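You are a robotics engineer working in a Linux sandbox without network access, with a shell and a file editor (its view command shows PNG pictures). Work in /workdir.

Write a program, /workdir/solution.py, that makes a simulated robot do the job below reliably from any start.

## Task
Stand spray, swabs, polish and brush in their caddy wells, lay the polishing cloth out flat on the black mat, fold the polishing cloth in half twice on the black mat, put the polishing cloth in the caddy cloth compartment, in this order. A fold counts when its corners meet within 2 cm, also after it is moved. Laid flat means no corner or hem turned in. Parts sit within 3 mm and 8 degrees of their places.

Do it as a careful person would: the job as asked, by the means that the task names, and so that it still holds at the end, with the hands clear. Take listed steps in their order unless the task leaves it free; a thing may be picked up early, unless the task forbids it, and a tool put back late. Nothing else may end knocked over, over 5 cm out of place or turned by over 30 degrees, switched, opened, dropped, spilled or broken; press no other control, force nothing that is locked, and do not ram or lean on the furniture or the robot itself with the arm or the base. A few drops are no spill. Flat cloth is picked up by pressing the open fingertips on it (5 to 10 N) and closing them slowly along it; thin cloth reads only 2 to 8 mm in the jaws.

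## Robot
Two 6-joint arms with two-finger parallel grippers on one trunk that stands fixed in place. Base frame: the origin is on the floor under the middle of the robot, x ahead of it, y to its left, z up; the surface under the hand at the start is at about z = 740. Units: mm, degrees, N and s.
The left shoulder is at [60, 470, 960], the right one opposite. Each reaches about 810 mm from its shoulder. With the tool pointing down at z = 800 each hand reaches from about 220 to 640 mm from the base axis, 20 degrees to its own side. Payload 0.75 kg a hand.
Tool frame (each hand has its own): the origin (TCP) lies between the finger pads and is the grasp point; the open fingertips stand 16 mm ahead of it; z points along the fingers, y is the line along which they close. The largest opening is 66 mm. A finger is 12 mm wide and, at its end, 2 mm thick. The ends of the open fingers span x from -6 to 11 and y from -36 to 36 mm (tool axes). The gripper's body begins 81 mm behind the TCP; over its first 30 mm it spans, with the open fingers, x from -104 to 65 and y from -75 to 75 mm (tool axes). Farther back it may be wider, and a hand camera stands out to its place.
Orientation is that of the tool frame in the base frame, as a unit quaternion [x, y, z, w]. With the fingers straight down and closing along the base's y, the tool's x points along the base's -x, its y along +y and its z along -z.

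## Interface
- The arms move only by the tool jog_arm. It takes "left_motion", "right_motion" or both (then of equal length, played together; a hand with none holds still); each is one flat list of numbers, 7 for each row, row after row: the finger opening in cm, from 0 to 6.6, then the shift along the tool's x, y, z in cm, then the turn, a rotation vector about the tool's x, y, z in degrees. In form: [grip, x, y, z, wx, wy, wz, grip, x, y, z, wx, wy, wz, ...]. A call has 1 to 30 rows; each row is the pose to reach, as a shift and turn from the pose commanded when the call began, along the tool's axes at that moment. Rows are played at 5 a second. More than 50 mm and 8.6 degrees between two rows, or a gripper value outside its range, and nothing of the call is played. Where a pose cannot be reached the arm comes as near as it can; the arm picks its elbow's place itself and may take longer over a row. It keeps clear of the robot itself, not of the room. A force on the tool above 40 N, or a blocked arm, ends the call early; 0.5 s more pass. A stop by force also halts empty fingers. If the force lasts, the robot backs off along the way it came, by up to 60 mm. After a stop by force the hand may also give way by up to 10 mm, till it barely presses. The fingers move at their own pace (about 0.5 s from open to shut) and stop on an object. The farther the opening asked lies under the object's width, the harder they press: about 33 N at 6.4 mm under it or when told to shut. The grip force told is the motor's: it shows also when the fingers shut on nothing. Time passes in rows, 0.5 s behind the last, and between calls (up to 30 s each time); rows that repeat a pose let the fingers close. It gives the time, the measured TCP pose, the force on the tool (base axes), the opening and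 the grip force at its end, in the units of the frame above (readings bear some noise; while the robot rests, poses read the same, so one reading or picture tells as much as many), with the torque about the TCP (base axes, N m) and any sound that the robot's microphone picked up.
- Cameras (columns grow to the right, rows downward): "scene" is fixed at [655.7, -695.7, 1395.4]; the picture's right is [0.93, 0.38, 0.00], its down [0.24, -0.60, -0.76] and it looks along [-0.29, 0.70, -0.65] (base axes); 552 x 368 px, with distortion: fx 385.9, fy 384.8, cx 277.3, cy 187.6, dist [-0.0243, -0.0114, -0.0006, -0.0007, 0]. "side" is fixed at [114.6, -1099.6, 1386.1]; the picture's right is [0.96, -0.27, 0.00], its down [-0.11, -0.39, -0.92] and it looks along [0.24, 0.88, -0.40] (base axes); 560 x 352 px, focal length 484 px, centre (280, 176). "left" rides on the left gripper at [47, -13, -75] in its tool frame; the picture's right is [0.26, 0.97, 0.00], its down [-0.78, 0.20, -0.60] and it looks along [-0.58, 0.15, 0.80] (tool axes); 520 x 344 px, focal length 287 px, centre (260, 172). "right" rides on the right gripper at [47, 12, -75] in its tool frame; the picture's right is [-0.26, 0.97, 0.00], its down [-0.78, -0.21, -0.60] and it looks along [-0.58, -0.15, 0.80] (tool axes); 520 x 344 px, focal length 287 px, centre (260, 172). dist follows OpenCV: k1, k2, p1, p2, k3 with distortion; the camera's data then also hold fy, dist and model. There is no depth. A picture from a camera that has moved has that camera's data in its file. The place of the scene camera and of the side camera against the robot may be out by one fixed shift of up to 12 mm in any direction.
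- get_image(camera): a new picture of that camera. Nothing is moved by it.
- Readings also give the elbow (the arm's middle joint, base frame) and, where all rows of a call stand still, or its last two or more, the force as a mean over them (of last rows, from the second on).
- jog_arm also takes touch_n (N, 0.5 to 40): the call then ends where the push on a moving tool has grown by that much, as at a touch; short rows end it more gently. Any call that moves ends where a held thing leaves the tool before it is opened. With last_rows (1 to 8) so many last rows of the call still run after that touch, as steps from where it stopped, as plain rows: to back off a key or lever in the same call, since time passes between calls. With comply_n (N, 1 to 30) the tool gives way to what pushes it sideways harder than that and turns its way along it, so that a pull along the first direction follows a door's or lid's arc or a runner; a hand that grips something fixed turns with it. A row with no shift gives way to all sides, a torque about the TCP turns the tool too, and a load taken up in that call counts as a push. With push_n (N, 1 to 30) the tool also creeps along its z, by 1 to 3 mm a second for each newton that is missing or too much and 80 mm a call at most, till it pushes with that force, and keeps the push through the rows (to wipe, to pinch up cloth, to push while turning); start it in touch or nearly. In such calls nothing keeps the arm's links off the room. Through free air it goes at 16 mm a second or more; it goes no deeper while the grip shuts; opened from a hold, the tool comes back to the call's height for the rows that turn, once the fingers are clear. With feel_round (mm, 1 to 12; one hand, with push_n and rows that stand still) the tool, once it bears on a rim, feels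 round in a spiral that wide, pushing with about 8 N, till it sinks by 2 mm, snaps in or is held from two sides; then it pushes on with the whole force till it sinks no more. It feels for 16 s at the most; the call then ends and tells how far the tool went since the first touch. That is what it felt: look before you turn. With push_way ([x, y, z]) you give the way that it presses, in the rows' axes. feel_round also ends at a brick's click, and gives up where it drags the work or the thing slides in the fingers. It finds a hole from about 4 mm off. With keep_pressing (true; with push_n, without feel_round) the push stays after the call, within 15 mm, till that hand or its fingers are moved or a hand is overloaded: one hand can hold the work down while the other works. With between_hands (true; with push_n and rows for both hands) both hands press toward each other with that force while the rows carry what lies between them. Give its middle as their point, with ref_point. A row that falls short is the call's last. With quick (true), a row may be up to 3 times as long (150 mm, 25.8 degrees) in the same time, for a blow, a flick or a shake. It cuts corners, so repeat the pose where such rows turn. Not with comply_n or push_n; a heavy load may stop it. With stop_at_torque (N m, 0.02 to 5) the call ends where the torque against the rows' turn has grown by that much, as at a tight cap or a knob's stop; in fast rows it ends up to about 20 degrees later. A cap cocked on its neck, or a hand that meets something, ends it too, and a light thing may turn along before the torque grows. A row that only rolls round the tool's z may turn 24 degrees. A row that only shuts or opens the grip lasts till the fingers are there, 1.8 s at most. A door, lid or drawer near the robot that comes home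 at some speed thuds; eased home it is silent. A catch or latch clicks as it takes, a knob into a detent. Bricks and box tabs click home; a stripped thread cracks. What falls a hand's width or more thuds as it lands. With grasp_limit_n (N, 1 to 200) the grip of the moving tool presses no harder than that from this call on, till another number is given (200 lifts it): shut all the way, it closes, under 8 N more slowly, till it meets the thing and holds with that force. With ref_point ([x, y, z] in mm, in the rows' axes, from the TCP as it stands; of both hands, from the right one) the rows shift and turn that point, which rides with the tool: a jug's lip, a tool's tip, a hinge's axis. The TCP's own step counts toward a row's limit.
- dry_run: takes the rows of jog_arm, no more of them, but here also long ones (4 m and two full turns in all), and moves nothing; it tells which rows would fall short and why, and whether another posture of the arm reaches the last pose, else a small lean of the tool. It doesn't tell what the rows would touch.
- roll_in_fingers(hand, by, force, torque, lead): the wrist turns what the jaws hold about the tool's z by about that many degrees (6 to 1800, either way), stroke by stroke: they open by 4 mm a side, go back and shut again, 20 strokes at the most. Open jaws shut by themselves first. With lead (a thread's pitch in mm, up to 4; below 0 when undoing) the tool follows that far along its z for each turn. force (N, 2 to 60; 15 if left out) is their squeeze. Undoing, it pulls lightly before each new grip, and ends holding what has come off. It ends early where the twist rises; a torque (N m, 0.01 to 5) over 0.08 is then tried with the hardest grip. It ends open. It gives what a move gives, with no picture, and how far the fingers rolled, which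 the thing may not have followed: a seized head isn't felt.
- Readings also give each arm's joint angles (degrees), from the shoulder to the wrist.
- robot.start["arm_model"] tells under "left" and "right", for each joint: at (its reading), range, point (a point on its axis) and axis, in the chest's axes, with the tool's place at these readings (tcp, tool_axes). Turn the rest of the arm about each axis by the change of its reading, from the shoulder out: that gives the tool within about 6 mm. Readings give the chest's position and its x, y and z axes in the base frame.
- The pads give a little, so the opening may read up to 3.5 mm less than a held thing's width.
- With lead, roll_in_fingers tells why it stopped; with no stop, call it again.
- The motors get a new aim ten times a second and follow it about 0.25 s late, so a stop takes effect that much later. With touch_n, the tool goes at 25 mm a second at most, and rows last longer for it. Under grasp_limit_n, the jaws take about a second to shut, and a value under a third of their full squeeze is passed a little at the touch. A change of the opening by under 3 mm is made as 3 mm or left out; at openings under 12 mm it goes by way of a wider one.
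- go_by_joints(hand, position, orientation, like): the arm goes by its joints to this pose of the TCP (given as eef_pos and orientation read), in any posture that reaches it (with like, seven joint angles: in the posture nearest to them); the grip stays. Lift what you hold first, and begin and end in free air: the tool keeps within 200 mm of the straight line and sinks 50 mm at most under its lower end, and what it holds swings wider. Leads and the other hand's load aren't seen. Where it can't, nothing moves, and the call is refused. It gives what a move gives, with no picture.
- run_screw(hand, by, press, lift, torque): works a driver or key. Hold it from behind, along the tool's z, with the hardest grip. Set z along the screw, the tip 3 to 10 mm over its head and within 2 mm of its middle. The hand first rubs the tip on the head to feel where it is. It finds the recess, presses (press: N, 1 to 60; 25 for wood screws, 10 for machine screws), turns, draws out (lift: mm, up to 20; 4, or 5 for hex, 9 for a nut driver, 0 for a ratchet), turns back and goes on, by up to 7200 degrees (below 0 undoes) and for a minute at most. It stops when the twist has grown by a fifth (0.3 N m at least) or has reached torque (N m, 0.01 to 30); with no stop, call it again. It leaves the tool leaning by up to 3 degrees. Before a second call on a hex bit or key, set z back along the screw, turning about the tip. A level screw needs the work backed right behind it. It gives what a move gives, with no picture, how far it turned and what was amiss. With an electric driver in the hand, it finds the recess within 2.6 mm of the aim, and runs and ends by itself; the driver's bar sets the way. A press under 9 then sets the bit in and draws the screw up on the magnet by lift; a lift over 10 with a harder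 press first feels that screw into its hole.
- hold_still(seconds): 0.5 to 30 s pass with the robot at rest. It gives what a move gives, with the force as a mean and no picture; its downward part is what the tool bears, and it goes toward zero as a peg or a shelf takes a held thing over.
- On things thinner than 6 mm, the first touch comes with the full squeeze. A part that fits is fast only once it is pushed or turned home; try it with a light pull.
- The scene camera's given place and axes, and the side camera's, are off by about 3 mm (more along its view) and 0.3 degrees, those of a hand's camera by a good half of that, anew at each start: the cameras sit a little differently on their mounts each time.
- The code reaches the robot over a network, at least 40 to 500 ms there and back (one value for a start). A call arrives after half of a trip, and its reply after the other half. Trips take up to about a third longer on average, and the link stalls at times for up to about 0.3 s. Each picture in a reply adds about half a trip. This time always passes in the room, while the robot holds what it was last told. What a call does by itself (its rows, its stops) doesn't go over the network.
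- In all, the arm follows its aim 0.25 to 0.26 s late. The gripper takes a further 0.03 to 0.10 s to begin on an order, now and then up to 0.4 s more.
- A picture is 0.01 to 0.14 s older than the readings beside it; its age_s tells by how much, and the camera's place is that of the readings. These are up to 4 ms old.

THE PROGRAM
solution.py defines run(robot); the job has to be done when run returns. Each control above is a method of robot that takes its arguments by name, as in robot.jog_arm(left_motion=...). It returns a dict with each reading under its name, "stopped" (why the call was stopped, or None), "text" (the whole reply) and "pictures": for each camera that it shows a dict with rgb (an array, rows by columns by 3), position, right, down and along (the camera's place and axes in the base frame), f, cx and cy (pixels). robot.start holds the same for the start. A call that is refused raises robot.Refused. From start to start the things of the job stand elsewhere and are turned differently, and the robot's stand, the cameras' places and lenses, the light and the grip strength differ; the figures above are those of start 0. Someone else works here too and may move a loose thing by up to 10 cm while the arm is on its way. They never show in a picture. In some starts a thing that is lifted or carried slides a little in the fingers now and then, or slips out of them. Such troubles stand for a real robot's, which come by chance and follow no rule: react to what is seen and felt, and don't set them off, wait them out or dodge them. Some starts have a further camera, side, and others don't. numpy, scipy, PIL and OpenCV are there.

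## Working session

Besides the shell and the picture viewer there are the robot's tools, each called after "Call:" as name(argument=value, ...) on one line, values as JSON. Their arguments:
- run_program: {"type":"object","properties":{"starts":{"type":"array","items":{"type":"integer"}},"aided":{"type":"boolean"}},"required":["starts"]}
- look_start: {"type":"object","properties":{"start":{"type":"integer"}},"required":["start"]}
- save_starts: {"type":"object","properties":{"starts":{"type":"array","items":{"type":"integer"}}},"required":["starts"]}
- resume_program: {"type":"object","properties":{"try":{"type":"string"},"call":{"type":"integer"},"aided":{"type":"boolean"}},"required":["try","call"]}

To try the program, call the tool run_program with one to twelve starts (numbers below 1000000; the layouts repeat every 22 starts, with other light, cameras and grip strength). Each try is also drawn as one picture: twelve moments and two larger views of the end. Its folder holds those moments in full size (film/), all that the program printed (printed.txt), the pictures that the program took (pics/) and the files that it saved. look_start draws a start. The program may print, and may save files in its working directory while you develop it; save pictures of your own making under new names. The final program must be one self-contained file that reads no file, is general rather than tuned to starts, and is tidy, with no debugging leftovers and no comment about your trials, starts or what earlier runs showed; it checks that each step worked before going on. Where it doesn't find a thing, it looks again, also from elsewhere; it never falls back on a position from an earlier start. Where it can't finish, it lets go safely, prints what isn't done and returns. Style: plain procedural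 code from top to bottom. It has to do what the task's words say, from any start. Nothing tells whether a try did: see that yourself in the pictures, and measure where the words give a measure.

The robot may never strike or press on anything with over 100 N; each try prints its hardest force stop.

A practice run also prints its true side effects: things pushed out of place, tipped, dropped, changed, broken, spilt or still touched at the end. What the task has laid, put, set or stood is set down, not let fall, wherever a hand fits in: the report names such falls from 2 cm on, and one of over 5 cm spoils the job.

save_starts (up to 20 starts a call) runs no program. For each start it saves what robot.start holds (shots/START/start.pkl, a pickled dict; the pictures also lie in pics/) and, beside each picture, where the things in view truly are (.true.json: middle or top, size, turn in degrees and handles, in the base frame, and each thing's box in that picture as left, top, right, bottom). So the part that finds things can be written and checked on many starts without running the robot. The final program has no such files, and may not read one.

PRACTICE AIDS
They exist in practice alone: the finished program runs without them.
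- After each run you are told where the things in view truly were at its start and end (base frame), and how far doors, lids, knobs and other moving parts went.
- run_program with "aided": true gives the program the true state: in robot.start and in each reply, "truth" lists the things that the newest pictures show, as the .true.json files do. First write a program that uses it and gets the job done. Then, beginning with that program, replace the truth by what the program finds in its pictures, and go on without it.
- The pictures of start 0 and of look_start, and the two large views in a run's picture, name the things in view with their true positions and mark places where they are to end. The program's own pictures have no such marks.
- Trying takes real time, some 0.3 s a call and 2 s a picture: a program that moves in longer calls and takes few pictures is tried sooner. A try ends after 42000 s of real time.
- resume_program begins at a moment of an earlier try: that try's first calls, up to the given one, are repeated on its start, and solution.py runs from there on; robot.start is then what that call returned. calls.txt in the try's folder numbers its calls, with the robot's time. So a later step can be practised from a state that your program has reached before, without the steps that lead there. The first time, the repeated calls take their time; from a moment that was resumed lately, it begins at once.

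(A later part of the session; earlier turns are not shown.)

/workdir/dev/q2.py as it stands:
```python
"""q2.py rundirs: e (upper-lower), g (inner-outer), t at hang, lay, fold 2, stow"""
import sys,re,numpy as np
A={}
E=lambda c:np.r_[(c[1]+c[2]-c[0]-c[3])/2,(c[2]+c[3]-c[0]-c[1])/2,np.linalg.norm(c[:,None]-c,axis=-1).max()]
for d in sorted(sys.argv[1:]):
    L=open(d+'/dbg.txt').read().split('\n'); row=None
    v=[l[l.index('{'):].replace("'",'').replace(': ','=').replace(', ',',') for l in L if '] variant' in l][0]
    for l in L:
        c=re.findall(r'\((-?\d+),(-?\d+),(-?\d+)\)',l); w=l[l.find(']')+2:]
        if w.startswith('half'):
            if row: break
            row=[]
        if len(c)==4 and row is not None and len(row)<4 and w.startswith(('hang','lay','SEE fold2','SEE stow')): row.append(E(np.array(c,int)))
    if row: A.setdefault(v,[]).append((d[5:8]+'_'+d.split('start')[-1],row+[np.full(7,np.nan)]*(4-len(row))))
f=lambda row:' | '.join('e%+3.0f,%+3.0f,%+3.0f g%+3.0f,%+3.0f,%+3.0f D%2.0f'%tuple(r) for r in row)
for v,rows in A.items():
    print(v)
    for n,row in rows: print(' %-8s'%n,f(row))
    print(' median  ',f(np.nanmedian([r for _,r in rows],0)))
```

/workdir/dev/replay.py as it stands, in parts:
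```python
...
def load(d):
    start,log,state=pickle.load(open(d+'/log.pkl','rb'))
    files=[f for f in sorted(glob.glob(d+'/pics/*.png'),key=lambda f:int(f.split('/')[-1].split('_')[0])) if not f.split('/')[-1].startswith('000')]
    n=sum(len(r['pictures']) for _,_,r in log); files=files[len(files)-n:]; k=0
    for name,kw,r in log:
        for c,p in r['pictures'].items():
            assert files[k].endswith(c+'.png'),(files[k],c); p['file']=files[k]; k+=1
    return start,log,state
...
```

```bash
cd /workdir; python3 dev/q2.py runs/04[4-9]_* | grep -v "median\|^{" | awk -F'|' '{print $1 "|" $3 "|" $4}' | cut -c1-9,38-120 | grep -v nan | paste - - 
```

```text
 044_371 32 | e +5, -5, +4 g +8, -5, -2 D16 | e +4,-10, +3 g +6, -6, -2 D18	 044_372 38 | e +2, +2, +4 g+17, -6, -2 D20 | e -3,-16, +6 g+15,-11, -2 D30
 044_374 41 | e -1, -1, +5 g +8, -4, -2 D12 | e -0, -3, +5 g +6, -5, -2 D10	 044_382 36 | e -0, +8, +2 g +8, -7, -1 D18 | e -2, +6, +2 g +8, -6, -2 D15
 044_386 33 | e +1,-12, +8 g+14, -3, -5 D21 | e-25,+11,+120 g-27,-15,+112 D240	 044_395 27 | e +7,-14, +6 g+11, -4, -2 D26 | e-29, +2,+109 g-36, -7,+104 D240
 044_416 31 | e +2, +2, +3 g+13, -6, -1 D17 | e +2, -5, +4 g+10, -8, -2 D18	 045_422 33 | e -0, +3, +4 g +6, -3, -2 D11 | e -1, -1, +5 g +4, -3, -2 D 9
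 045_423 32 | e +7, -8, +6 g+11, -6, -2 D23 | e +6,-12, +6 g +8, -7, -2 D25	 045_424 39 | e -3, +3, +6 g+10, -8, -2 D19 | e -2, -4, +4 g +8, -8, -2 D14
 045_425 49 | e +4, -1, +6 g +5, -3, -2 D11 | e +2, -4, +6 g +4, -2, -3 D11	 045_427 38 | e+12, +2, +6 g+18, -6, -4 D31 | e -0, -4, +8 g +4, -4, -3 D13
 045_428 38 | e +2, +0, +4 g+12, -6, -2 D15 | e +1, -2, +3 g +9,-10, -1 D16	 045_432 37 | e +8, -5, +7 g+10, -3, -3 D20 | e +6,-14, +7 g +8, -6, -3 D25
 045_437 34 | e +0, +3, +4 g +9, -6, -2 D14 | e -1, -4, +4 g +7, -8, -2 D13	 045_439 26 | e +2, +0, +3 g+10, -6, -3 D16 | e +2, -8, +4 g +8, -6, -2 D18
 046_794 31 | e +2, +0, +4 g +9, -6, -2 D13 | e +2,-10, +6 g +8, -6, -2 D18	 046_795 33 | e +2, +4, +2 g+11, -8, -2 D16 | e +2, -4, +4 g +8, -8, -2 D16
 046_806 46 | e -3, +4, +6 g+17,-10, -3 D26 | e -4, +0, +6 g+16,-10, -4 D24	 046_796 44 | e +2, +6, +4 g+12, -6, -2 D17 | e +0, -3, +4 g +8, -8, -3 D15
 046_816 32 | e +6, -6, +6 g+10, -7, -2 D22 | e +7,-14, +4 g +7, -8, -1 D26	 046_798 27 | e +6, -4, +6 g +4, -2, -3 D15 | e +2, -1, +5 g +6, -6, -2 D11
 046_825 22 | e +6, -3, +5 g +4, -2, -3 D11 | e +4, -9, +6 g +4, -4, -2 D16	 046_801 46 | e +2, +2, +6 g +8, -4, -3 D13 | e -0, +2, +6 g +6, -2, -4 D13
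 046_817 35 | e +1, +2, +4 g +8, -4, -2 D11 | e +1, -5, +4 g +7, -5, -2 D13	 046_803 34 | e +3, -7, +6 g +7, -4, -2 D15 | e +3,-10, +6 g +6, -3, -2 D17
 046_820 36 | e +4, +0, +5 g +6, -3, -3 D11 | e +0, +0, +5 g +6, -6, -3 D11	 047_836 60 | e +4, +1, +5 g+14, -6, -5 D19 | e +0, -1, +5 g +9, -7, -4 D14
 047_843 49 | e +2, +2, +4 g +6, -3, -2 D10 | e +2, -7, +4 g +6, -4, -2 D14	 047_846 38 | e +4, -3, +4 g+10, -4, -3 D18 | e +6,-10, +6 g +8, -2, -2 D19
 047_851 26 | e +7, -6, +5 g +5, -4, -2 D15 | e +5,-15, +6 g +5, -4, -1 D22	 047_853 32 | e +8, -8, +6 g +8, -2, -4 D19 | e +5,-12, +8 g +7, -2, -3 D18
 047_855 38 | e +2, -8, +6 g +4, -6, -2 D16 | e +2, -8, +4 g +5, -6, -2 D17	 047_837 56 | e +6, -2, +4 g +6, -5, -1 D14 | e +2, -5, +5 g +5, -6, -1 D14
 047_844 54 | e -5, +5, +2 g+14, -4, +1 D25 | e -8, +4, +2 g+12, -4, +0 D20	 047_848 37 | e +5, +4, +4 g +6,-19, -4 D30 | e +5, +0, +5 g +5,-18, -4 D30
 047_852 64 | e+12, +6, +0 g +9,-16, -0 D26 | e +4, -3, +6 g+12,-11, -2 D22	 047_854 49 | e -0, -1, +4 g+16, -8, +2 D19 | e +0,-12, +4 g+13, -7, +2 D24
 047_856 44 | e +4, +4, -0 g+11,-18, -0 D32 | e +3, +0, -0 g +9,-20, -0 D36	 048_858 46 | e -1, +8, +2 g+11, -6, -2 D21 | e -2, -4, +6 g +8, -4, -2 D16
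 048_860 51 | e +1, +2,+10 g +9, -7, -1 D16 | e +1, -5, +8 g +7, -6, -2 D15	 048_861 42 | e +6, -6, +3 g +6, -6, -2 D17 | e +4, -7, +4 g +5, -5, -2 D15
 048_863 38 | e -6, +4, +5 g+12, -6, +0 D21 | e -4, -6, +5 g+10, -4, +1 D15	 048_869 32 | e +3, -5, +4 g +4, -2, -2 D10 | e +0, -6, +4 g +4, -2, -2 D11
 048_864 38 | e +1, +2, +4 g +6, -2, -2 D 9 | e -0, -4, +5 g +6, -3, -1 D 9	 048_874 26 | e +5, +0, +1 g+11, -7, +0 D17 | e +4, -8, +2 g +8, -8, +0 D20
 048_866 36 | e +4, -1, +4 g +6, -2, -0 D11 | e +0, -9, +4 g +6, -3, +0 D14	 048_867 41 | e +2, -2, +8 g +8, -5, -4 D14 | e +1,-13, +7 g +7, -5, -4 D20
 048_872 28 | e +8, -7, +6 g +4, -5, -4 D18 | e +0, +6,+190 g+27,+138,-76 D299	 049_880 43 | e +3, +4, +4 g+10, -4, -2 D13 | e +2, -7, +6 g+10, -6, -3 D18
 049_881 32 | e +4, -4, +4 g +1, -2, -2 D 9 | e +1, -6, +6 g +2, -2, -2 D11	 049_884 44 | e +6, -2, +5 g +8, -4, -2 D16 | e +2, -7, +5 g +6, -4, -2 D14
 049_890 41 | e -1, +6, +6 g+16, -8, +0 D23 | e +1,-11, +4 g+15,-11, +0 D28	 049_893 33 | e+11,-10, +3 g +7, -3, -3 D22 | e+10,-14, +5 g +7, -4, -2 D25
 049_897 38 | e +1, +0,+11 g +4, -2, -2 D15 | e -1, -2, +8 g +4, -4, -2 D12	 049_887 41 | e +2, +0, +4 g +9, -6, -2 D13 | e +0, -8, +5 g +8, -4, -2 D15
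 049_888 33 | e +1, +1, +4 g+10, -4, -1 D12 | e -2, -4, +4 g +6, -4, -0 D12	 049_892 38 | e +1, -6, +8 g +7, -4, -6 D16 | e +0, -9, +7 g +6, -4, -5 D17
 049_898 31 | e +6, -4, +4 g+12, -8, -0 D22 | e +4,-11, +3 g+10, -7, +0 D23	/workdir/dev/q2.py:19: RuntimeWarning: All-NaN slice encountered
  print(' median  ',f(np.nanmedian([r for _,r in rows],0)))
```

```bash
cd /workdir && python3 - <<'E'
import json,glob,numpy as np
for s in range(22):
    T={}
    for f in glob.glob(f'shots/{s}/pics/*.true.json'):
        d=json.load(open(f)); d=d if isinstance(d,list) else d.get('things',d)
        for t in d: T[t['name']]=t
    m=T['black mat']; a=np.radians(m['yaw']+90); R=np.array([[np.cos(a),-np.sin(a)],[np.sin(a),np.cos(a)]])
    print(s,np.array(m['top'][:2]).astype(int),int(m['yaw']+90),[((np.array(t['centre'][:2])-m['top'][:2])@R).astype(int).tolist() for n,t in T.items() if n.split()[0] in('spray','swab','polish','lens') and ((np.array(t['centre'][:2])-m['top'][:2])@R)[1]<290])
E
cat src/b_bottles.py
```

```text
0 [479 -76] -3 [[-197, 208]]
1 [494 -73] -4 [[-139, 156]]
2 [ 496 -123] -6 [[-202, 244]]
3 [498 -31] 5 [[-7, 163]]
4 [486 -12] 7 [[-174, 39]]
5 [413 -41] -2 [[-80, 54], [-52, 144]]
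6 [ 498 -100] -4 [[-121, 67]]
7 [487 -75] -2 [[-129, 160], [-198, 222]]
8 [491  -1] -3 [[-163, 71]]
9 [ 474 -100] -3 [[-158, 212]]
10 [ 438 -108] -6 [[-48, 148], [-75, 58]]
11 [471 -85] -3 [[-152, 251]]
12 [ 471 -124] -7 [[-107, 16], [-159, 272]]
13 [480 -79] 0 [[-134, 121]]
14 [ 483 -109] -3 [[-32, 144]]
15 [483 -83] 0 [[-148, 85]]
16 [504 -48] 3 [[-159, 289], [-168, 124]]
17 [ 475 -112] -3 [[-197, 246], [-104, 127]]
18 [486 -63] 0 [[-165, 60]]
19 [463 -87] -5 [[-29, 149]]
20 [488 -94] -2 [[-172, 213]]
21 [486 -85] -4 [[-22, 69]]


# ---------------------------------------------------------------- finding the bottles

# body and cap: radius, lowest and highest point of the cylinder; hold: height of the grasp point
BOTTLES = {
    "spray": SimpleNamespace(body=(16.0, 3, 73), cap=(6.0, 92, 102), colours=("white", "blue"), hold=64),
    "swabs": SimpleNamespace(body=(13.0, 3, 70), cap=(13.5, 72, 82), colours=("green", "white"), hold=62),
    "polish": SimpleNamespace(body=(12.0, 3, 55), cap=(7.5, 63, 74), colours=("yellow", "black"), hold=52),
    "brush": SimpleNamespace(body=(8.8, 3, 55), cap=(7.7, 66, 80), colours=("red", "black"), hold=52),
}
# the mix of red, green and blue in which each colour stands out from table, mat and caddy
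INK = {"white": (0, 0, 1), "blue": (-1, 0, 1), "green": (-1, 1, 0), "yellow": (0, 1, -1), "red": (1, -1, 0),
       "black": (0, -1, 0)}


def colour_map(view, colour):
    """How much each pixel has this colour, from 0 to 1."""
    r, g, b = np.moveaxis(view.rgb / view.light[..., None], -1, 0)
    if colour == "blue":
        return ramp(b - g, 0.22, 0.38) * ramp(b - r, 0.35, 0.55)
    if colour == "green":
        return ramp(g - np.maximum(r, b), 0.25, 0.5)
    if colour == "yellow":
        return ramp(g - b, 0.44, 0.62) * ramp(-np.abs(r - g - 0.3), -0.4, -0.28)
    if colour == "red":
        return ramp(r - g, 0.42, 0.7) * ramp(b - g, -0.5, -0.38)
    if colour == "black":
        return ramp(-view.light, -160, -125) * ramp(-view.colourful, -0.5, -0.33)
    return ramp(view.light, 125, 160) * ramp(-view.colourful, -0.38, -0.25)


def bottle_evidence(view, name, feet, axis):
    """For each foot: how well the picture shows this bottle there, and how much of it is in sight."""
    bottle = BOTTLES[name]
    body, cap = (colour_map(view, colour) for colour in bottle.colours)
    if name == "spray":
        body = np.maximum(body, cap)
    height = (view.p - feet) @ axis
    towards = view.p - feet - height[:, None] * axis
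    distance, towards = norm(towards), unit(towards)
    side = np.cross(axis, towards)

    def share(image, places, hiding):
        h, t, s = np.array(places, float).T[..., None]
        pixels = project(view, feet + h[..., None] * axis + t[..., None] * towards + s[..., None] * side)
        seen = sample(view.free, pixels, 0)
        for radius, low, top in hiding:
            for level in np.linspace(low, top, 4):
                way = (level - h) / (height - h)
                seen = seen * ((way < 0) | (np.hypot(t + way * (distance - t), s * (1 - way)) > radius + 1))
        return (sample(image, pixels) * seen).sum(0) / np.maximum(seen.sum(0), 1), seen.mean(0)

    radius, _, top = bottle.body
    heights = np.linspace(18, top - 4, 6)
    inner, seen = share(body, [(h, t * radius, s * radius) for h in heights
                               for t, s in ((0.7, -0.6), (0.9, 0), (0.7, 0.6))], [bottle.cap])
    outer, _ = share(body, [(h, 0, s * (radius + 5)) for h in heights for s in (-1, 1)]
                     + [(0, radius + 6, 0), (0, radius + 12, 0)], [bottle.body, bottle.cap])
    radius, _, top = bottle.cap
    crown, cap_seen = share(cap, [(top - 2, *(radius * 0.6 * direction(a))) for a in range(6)], [])
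    return np.sqrt(np.maximum(inner - outer, 0) * (0.05 + 0.95 * crown)), seen * cap_seen


def search_bottle(views, name, centre=(450, 150), half=(290, 470), lying=False):
    """The best score, foot and axis for a bottle standing or lying in an area of the table."""
    radius, _, top = BOTTLES[name].body
    middles = at(table_grid(centre, half, 3.0).reshape(-1, 2), TABLE + (radius if lying else top / 2))
    coloured = sum(sample(colour_map(view, colour), project(view, middles), 0) for view in views
                   for colour in BOTTLES[name].colours if colour != "black")
    x, y = to_frame(frame("mat"), middles).T
    middles = middles[(coloured > 0.4) & (x > -280) & (y < 560)]
    axes = at(direction(np.radians(np.arange(0, 360, 10))).T, 0) if lying else UP[None]
    best = (0.0, None, None)
    for axis in axes if len(middles) else []:
        feet = middles - axis * top / 2
        fits, seen = np.moveaxis([bottle_evidence(view, name, feet, axis) for view in views], 1, 0)
        score = (fits * seen).sum(0) / (seen.sum(0) + 0.2)
        if score.max() > best[0]:
            best = (score.max(), feet[score.argmax()], axis)
    dbg("search", name, lying, *best)
    return best


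def bottle_outline(name, foot, axis, eye):
    """Points on the silhouette of body and cap as seen from eye, the way along it and the way into it."""
    towards = eye - foot - ((eye - foot) @ axis) * axis
    distance, towards = norm(towards), unit(towards)
    side = np.cross(axis, towards)
    rows = []
    for (radius, low, top), end in ((BOTTLES[name].body, 1), (BOTTLES[name].cap, -1)):
        angle = np.arccos(min(radius / distance, 0.95))
        for sign in (-1, 1):
            radial = np.cos(angle) * towards + sign * np.sin(angle) * side
            rows += [(foot + h * axis + radius * radial, axis, -radial) for h in np.linspace(low + 2, top - 2, 10 + 5 * end)]
        for angle in np.linspace(-1.1, 1.1, 13):
            radial = end * (np.cos(angle) * towards + np.sin(angle) * side)
            rim = foot + (1.5 if end > 0 else top - 0.3) * axis + (radius - 0.2) * radial
            rows.append((rim, np.cross(axis, radial), -radial))
    return np.moveaxis(np.array(rows), 1, 0)


def fit_bottle(view, name, foot, axis, shifts, turns, spans=(6, 4, 2.5)):
    """Fits a bottle's silhouette. The rows of shifts and turns span one sigma of its freedom.

    The turns are about the grasp point. Returns foot, axis and the share of the outline that fits.
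    """
    freedom = np.array([np.r_[v, 0, 0, 0] for v in shifts] + [np.r_[0, 0, 0, v] for v in turns])
    hold = BOTTLES[name].hold
    body, cap = (view.rgb @ INK[colour] for colour in BOTTLES[name].colours)

    def placed(v):
        change = v @ freedom
        turned = rot(change[3:]) @ axis
        return foot + change[:3] + hold * (axis - turned), turned

    x = np.zeros(len(freedom))
    for span in spans:
        points, tangents, inward = bottle_outline(name, *placed(x), view.p)
        pixels = project(view, points)
        normals = unit((project(view, points + tangents) - pixels)[:, ::-1] * [-1, 1])
        normals *= np.sign(((project(view, points + inward) - pixels) * normals).sum(1))[:, None]
        offsets = np.arange(-span - 3, span + 3.1, 0.5)
        lines = pixels[:, None] + normals[:, None] * offsets[:, None]
        free = sample(view.free, lines) > 0.99
        profiles = np.r_[sample(body, lines[:43]), sample(cap, lines[43:])]
        found, shift = strongest_step(profiles, free[:, :-12] & free[:, 12:], offsets, 10)
        edges = pixels + normals * shift[:, None]

        def residual(v):
            return ((project(view, bottle_outline(name, *placed(v), view.p)[0]) - edges) * normals).sum(1)[found]

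        x, _ = robust_fit(residual, x, np.zeros(len(x)), np.eye(len(x)), span / 2, span / 3)
    return (*placed(x), (np.abs(residual(x)) < 1.5).sum() / max(free[:, 6:-6].all(1).sum(), 20))


def sight_bottle(view, name, reach=130):
    """Updates a standing bottle's place from one picture; tells whether it was seen."""
    score, *found = search_bottle([view], name, S.bottles[name][0][:2], (reach, reach))
    if score > 0.4:
        foot, axis, quality = fit_bottle(view, name, *found, 3 * np.eye(3)[:2], [])
        dbg("sight", name, foot, quality, truth(TRUE[name]) and truth(TRUE[name])["centre"])
        S.bottles[name] = (foot, axis) if quality > 0.4 else found
    return score > 0.4


def survey():
    """Looks over the table until every bottle that is not in its well has been seen."""
    names = [name for name in BOTTLES if name not in S.filled]
    views = []
    for x, yaw in ((320, 0.0), (450, -0.5), (290, -1.2), (580, None)):
        views += [calibrate(snap_at("left", at((x, y), TABLE + 30), 340, yaw, 0.36)) for y in range(420, -90, -100)]
        best = {name: search_bottle(views, name) for name in names}
        for name in names:
            if best[name][0] < 0.55:
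                best[name] = max(best[name], search_bottle(views, name, lying=True), key=lambda option: option[0])
            S.bottles[name] = best[name][1:] if best[name][0] > 0.25 else None
        if min(option[0] for option in best.values()) > 0.5:
            return


# ---------------------------------------------------------------- standing the bottles in their wells

def well_rim(name):
    return at(from_frame(frame("caddy"), WELLS[name][:2]), CADDY_TOP)


def other_bottles(name):
    """Place, radius and top of every other bottle."""
    return [(place[0][:2], BOTTLES[other].body[0], place[0][2] + BOTTLES[other].cap[2] * place[1][2])
            for other, place in S.bottles.items() if other != name and place]


def grasp_axes(name, point):
    """The most upright reachable tool axes that keep the open fingers away from the other bottles."""
    best = (-np.inf, None)
    for turn in np.radians(np.arange(-75, 76, 7.5)):
        for lean in np.radians(np.arange(0, 41, 4)):
            axes = tool_axes(outward("left", point) + turn, lean)
            if all(reachable("left", point + height * UP, axes) for height in (0, 50, 110)):
                room = 25.0
                for xy, radius, top in other_bottles(name):
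                    x, y = np.abs(to_frame(np.r_[point[:2], outward("left", point) + turn], xy))
                    half_span = BOTTLES[name].body[0] + 16 + 0.45 * max(top + TIP - point[2], 0)
                    room = min(room, norm(np.maximum([x - 18, y - half_span], 0)) - radius)
                best = max(best, (room - 4 * abs(turn) - 60 * lean, axes), key=lambda option: option[0])
                break
    return best[1]


def creep(hand, goal, axes, step=4.0, free_above=0.0):
    """Goes straight down in short steps while working off the sideways error.

    Below the height free_above it ends where the hand no longer follows; tells whether it arrived.
    """
    height = pose(hand)[0][2]
    while height > goal[2] + 0.01:
        height = max(height - step, goal[2])
        free = pose(hand)[0][2] > free_above
        lag = pose(hand)[0][2] - aim(hand)[0][2]
        rebase(hand, np.array([0.7, 0.7, 0.7 * free]), 0.3 * free)
        if go(hand, at(goal, height), axes, speed=5 * step + 5) or (not free and lag > 7):
            return False
    return abs(pose(hand)[0][2] - goal[2]) < 4


def pick_standing(name):
    """Takes a standing bottle; returns its foot and axis in the tool's frame, or None."""
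    bottle = BOTTLES[name]
    opening = min(2 * bottle.body[0] + 26, OPEN)
    for _ in range(4):
        foot = S.bottles[name][0]
        point = foot + bottle.hold * UP
        axes = grasp_axes(name, point)
        if axes is None:
            return None
        above = max([TABLE + bottle.cap[2]] + [top for xy, _, top in other_bottles(name) if norm(xy - foot[:2]) < 110])
        back = -35 * direction(heading(-axes[:, 0]))
        travel("left", at(point[:2] + back, above + 45), axes, TABLE + 150, opening=OPEN)
        if not sight_bottle(look("left"), name):
            return None
        if norm(S.bottles[name][0] - foot) > 20:
            continue
        foot = S.bottles[name][0]
        go("left", at(foot, above + 30), axes, 120, opening)
        settle({"left": (at(foot, above + 30), axes)}, 2.5, 2)
        if not sight_bottle(look("left"), name, 24) or norm(S.bottles[name][0] - foot) > 8:
            continue
        point = S.bottles[name][0] + bottle.hold * UP
        if go("left", point + 16 * UP, axes, 70):
            go("left", at(point, above + 45))
            continue
        creep("left", point, axes, 8)
        settle({"left": (point, axes)}, 1.8, 2)
        set_grip("left", 2 * bottle.body[0] + 6, 2)
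        set_grip("left", 0, 4)
        p, axes = pose("left")
        dbg("grip", name, grip_width("left"), p - point, S.reading["left_finger_force"])
        if holding(name):
            in_tool = axes.T @ (S.bottles[name][0] - p)
            return in_tool - [0, (in_tool + bottle.hold * axes[2])[1], 0], axes[2]
        set_grip("left", opening)
        go("left", at(point, above + 45))
    return None


def holding(name):
    return -6 < grip_width("left") - 2 * BOTTLES[name].body[0] < 3


def carry_route(name, start, end):
    """A short way for a bottle's foot that stays low and clear of the other bottles."""
    best = (np.inf, None, None)
    for via in [(start + end) / 2] + list(table_grid((start + end) / 2, (150, 150), 30).reshape(-1, 2)):
        route = np.r_[np.linspace(start, via, 20), np.linspace(via, end, 20)]
        height = CADDY_TOP + 32
        for xy, radius, top in other_bottles(name):
            if norm(route - xy).min() < min(radius + 44, norm(start - xy) - 1, norm(end - xy) - 1):
                height = max(height, top + 28)
        cost = norm(via - start) + norm(end - via) + 5 * height + 1000 * (not 220 < norm(via - SHOULDER["left"][:2]) < 570)
        best = min(best, (cost, via, height), key=lambda option: option[0])
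    return best[1:]


def upright_axes(held, yaw):
    """Tool axes that hold the bottle upright, with the fingers closing across the heading yaw."""
    up = held[1]
    across = unit(np.array([0.0, 1.0, 0.0]) - up[1] * up)
    return rz(yaw) @ np.array([np.cross(across, up), across, up])


def measure_held(name, held):
    """Looks at the bottle in the hand and at the caddy; returns the bottle's foot and axis in the tool's frame."""
    view = look("left")
    p, axes = pose("left")
    fits = []
    for slide, swing in [(0, 0)] + [(slide, swing) for slide in (0, 7, 14, 21) for swing in (0, -0.15, 0.15)]:
        turn = ry(swing)
        fits.append(fit_bottle(view, name, p + axes @ turn @ (held[0] - slide * held[1]), axes @ turn @ held[1],
                               axes.T * [[3], [1.5], [3]], axes.T[:2] * [[0.015], [0.04]], (10, 6, 4, 2.5)))
        if fits[0][2] > 0.7:
            break
    foot, axis, quality = max(fits, key=lambda fit: fit[2])
    dbg("held", name, axes.T @ (foot - p), axes.T @ axis * 57, quality, len(fits), view.hits, "off", foot - well_rim(name), truth(TRUE[name]))
    return (axes.T @ (foot - p), axes.T @ axis) if quality > 0.5 else held


def insert(name, held):
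    """Carries the held bottle to its well and stands it in; tells whether it went home."""
    p, axes = pose("left")
    start = (p + axes @ held[0])[:2]
    via, height = carry_route(name, start, well_rim(name)[:2])
    yaw = frame("caddy")[2]
    first, last = aim("left")[1], upright_axes(held, yaw)
    middle = rot(rotvec(last @ first.T) / 2) @ first
    for xy, turned in ((start, first), (via, middle), (well_rim(name), last)):
        go("left", at(xy, height + 6) - turned @ held[0], turned, 130)
        if not holding(name):
            return False
        rebase("left", 0.5, 0.3)
    for _ in range(3):
        for gap in (30, 12, 3):
            axes = upright_axes(held, yaw)
            goal = well_rim(name) + gap * UP - axes @ held[0]
            if pose("left")[0][2] > goal[2] + 24:
                go("left", goal + 14 * UP, axes, 70)
            creep("left", goal, axes, 6 if gap > 10 else 3, free_above=goal[2] - gap + 10)
            held = measure_held(name, held)
        goal = well_rim(name) - axes @ held[0]
        if not creep("left", goal - 14 * UP, axes, 3, free_above=goal[2] + 10):
            dbg("blocked", pose("left")[0] - goal, S.reading["left_wrist_force"])
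            feel = {"feel_round": 4} if pose("left")[0][2] > goal[2] - 5 else {}
            play({"left": [(*aim("left"), 0)] * 8}, push_n=7, push_way=[float(v) for v in -axes[2]], **feel)
            rebase("left")
        dbg("sunk", pose("left")[0] - goal, S.reading["left_wrist_force"])
        loosen("caddy", 1.5, 0.01)
        if pose("left")[0][2] < goal[2] - 8 and norm((pose("left")[0] - goal)[:2]) < 7.5:
            creep("left", at(pose("left")[0], goal[2] - 30), axes, 4, free_above=np.inf)
            dbg("home", pose("left")[0] - goal, S.reading["left_wrist_force"], truth(TRUE[name]))
            return True
        go("left", goal + 30 * UP, axes, 70)
        held = measure_held(name, held)
        if not holding(name):
            return False
        if norm(held[1] - first.T @ UP) > 0.09:
            break
    stand_back(name, held, (start, via), height, heading(-first[:, 0]))
    return False


def stand_back(name, held, route, height, yaw):
    """Stands the held bottle on the table where it came from."""
    axes = upright_axes(held, yaw)
    for xy in (well_rim(name), *route[::-1]):
        go("left", at(xy, height + 6) - axes @ held[0], axes, 130)
        rebase("left", 0.5, 0.3)
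    goal = at(route[0], TABLE) - axes @ held[0]
    creep("left", goal - 8 * UP, axes, 4, free_above=goal[2] + 4)


def seated(name):
    """Looks whether the bottle stands on the floor of its well."""
    seat = at(well_rim(name), CADDY_FLOOR)
    view = calibrate(snap_at("left", seat + 40 * UP, 230, frame("caddy")[2] - 0.9, row=-0.15))
    foot, _, quality = fit_bottle(view, name, seat, UP, np.diag([0.7, 0.7, 5.0]), [])
    shown = bottle_evidence(view, name, seat[None], UP)[0][0]
    dbg("seated", name, foot - seat, quality, shown, truth(TRUE[name]), truth("disc") and truth("disc")["centre"])
    return quality > (0.33 if shown > 0.12 else 0.6) and foot[2] < seat[2] + 4


def stand_bottle(name):
    for _ in range(6):
        if not S.bottles.get(name):
            survey()
        held = S.bottles[name] and S.bottles[name][1][2] > 0.5 and pick_standing(name)
        home = held and insert(name, held)
        rebase("left", np.array([0.7, 0.7, 0.5]))
        go("left", aim("left")[0], opening=2 * BOTTLES[name].body[0] + 22)
        go("left", at(aim("left")[0], TABLE + 170), speed=120)
        set_grip("left", OPEN, 2)
        if home and seated(name):
            S.filled.add(name)
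            S.bottles[name] = (at(well_rim(name), CADDY_FLOOR), UP)
            return
        dbg("RETRY", name, held, home, truth(TRUE[name]))
        S.bottles[name] = None
    raise Unfinished(f"the {name} would not go into its well")
```

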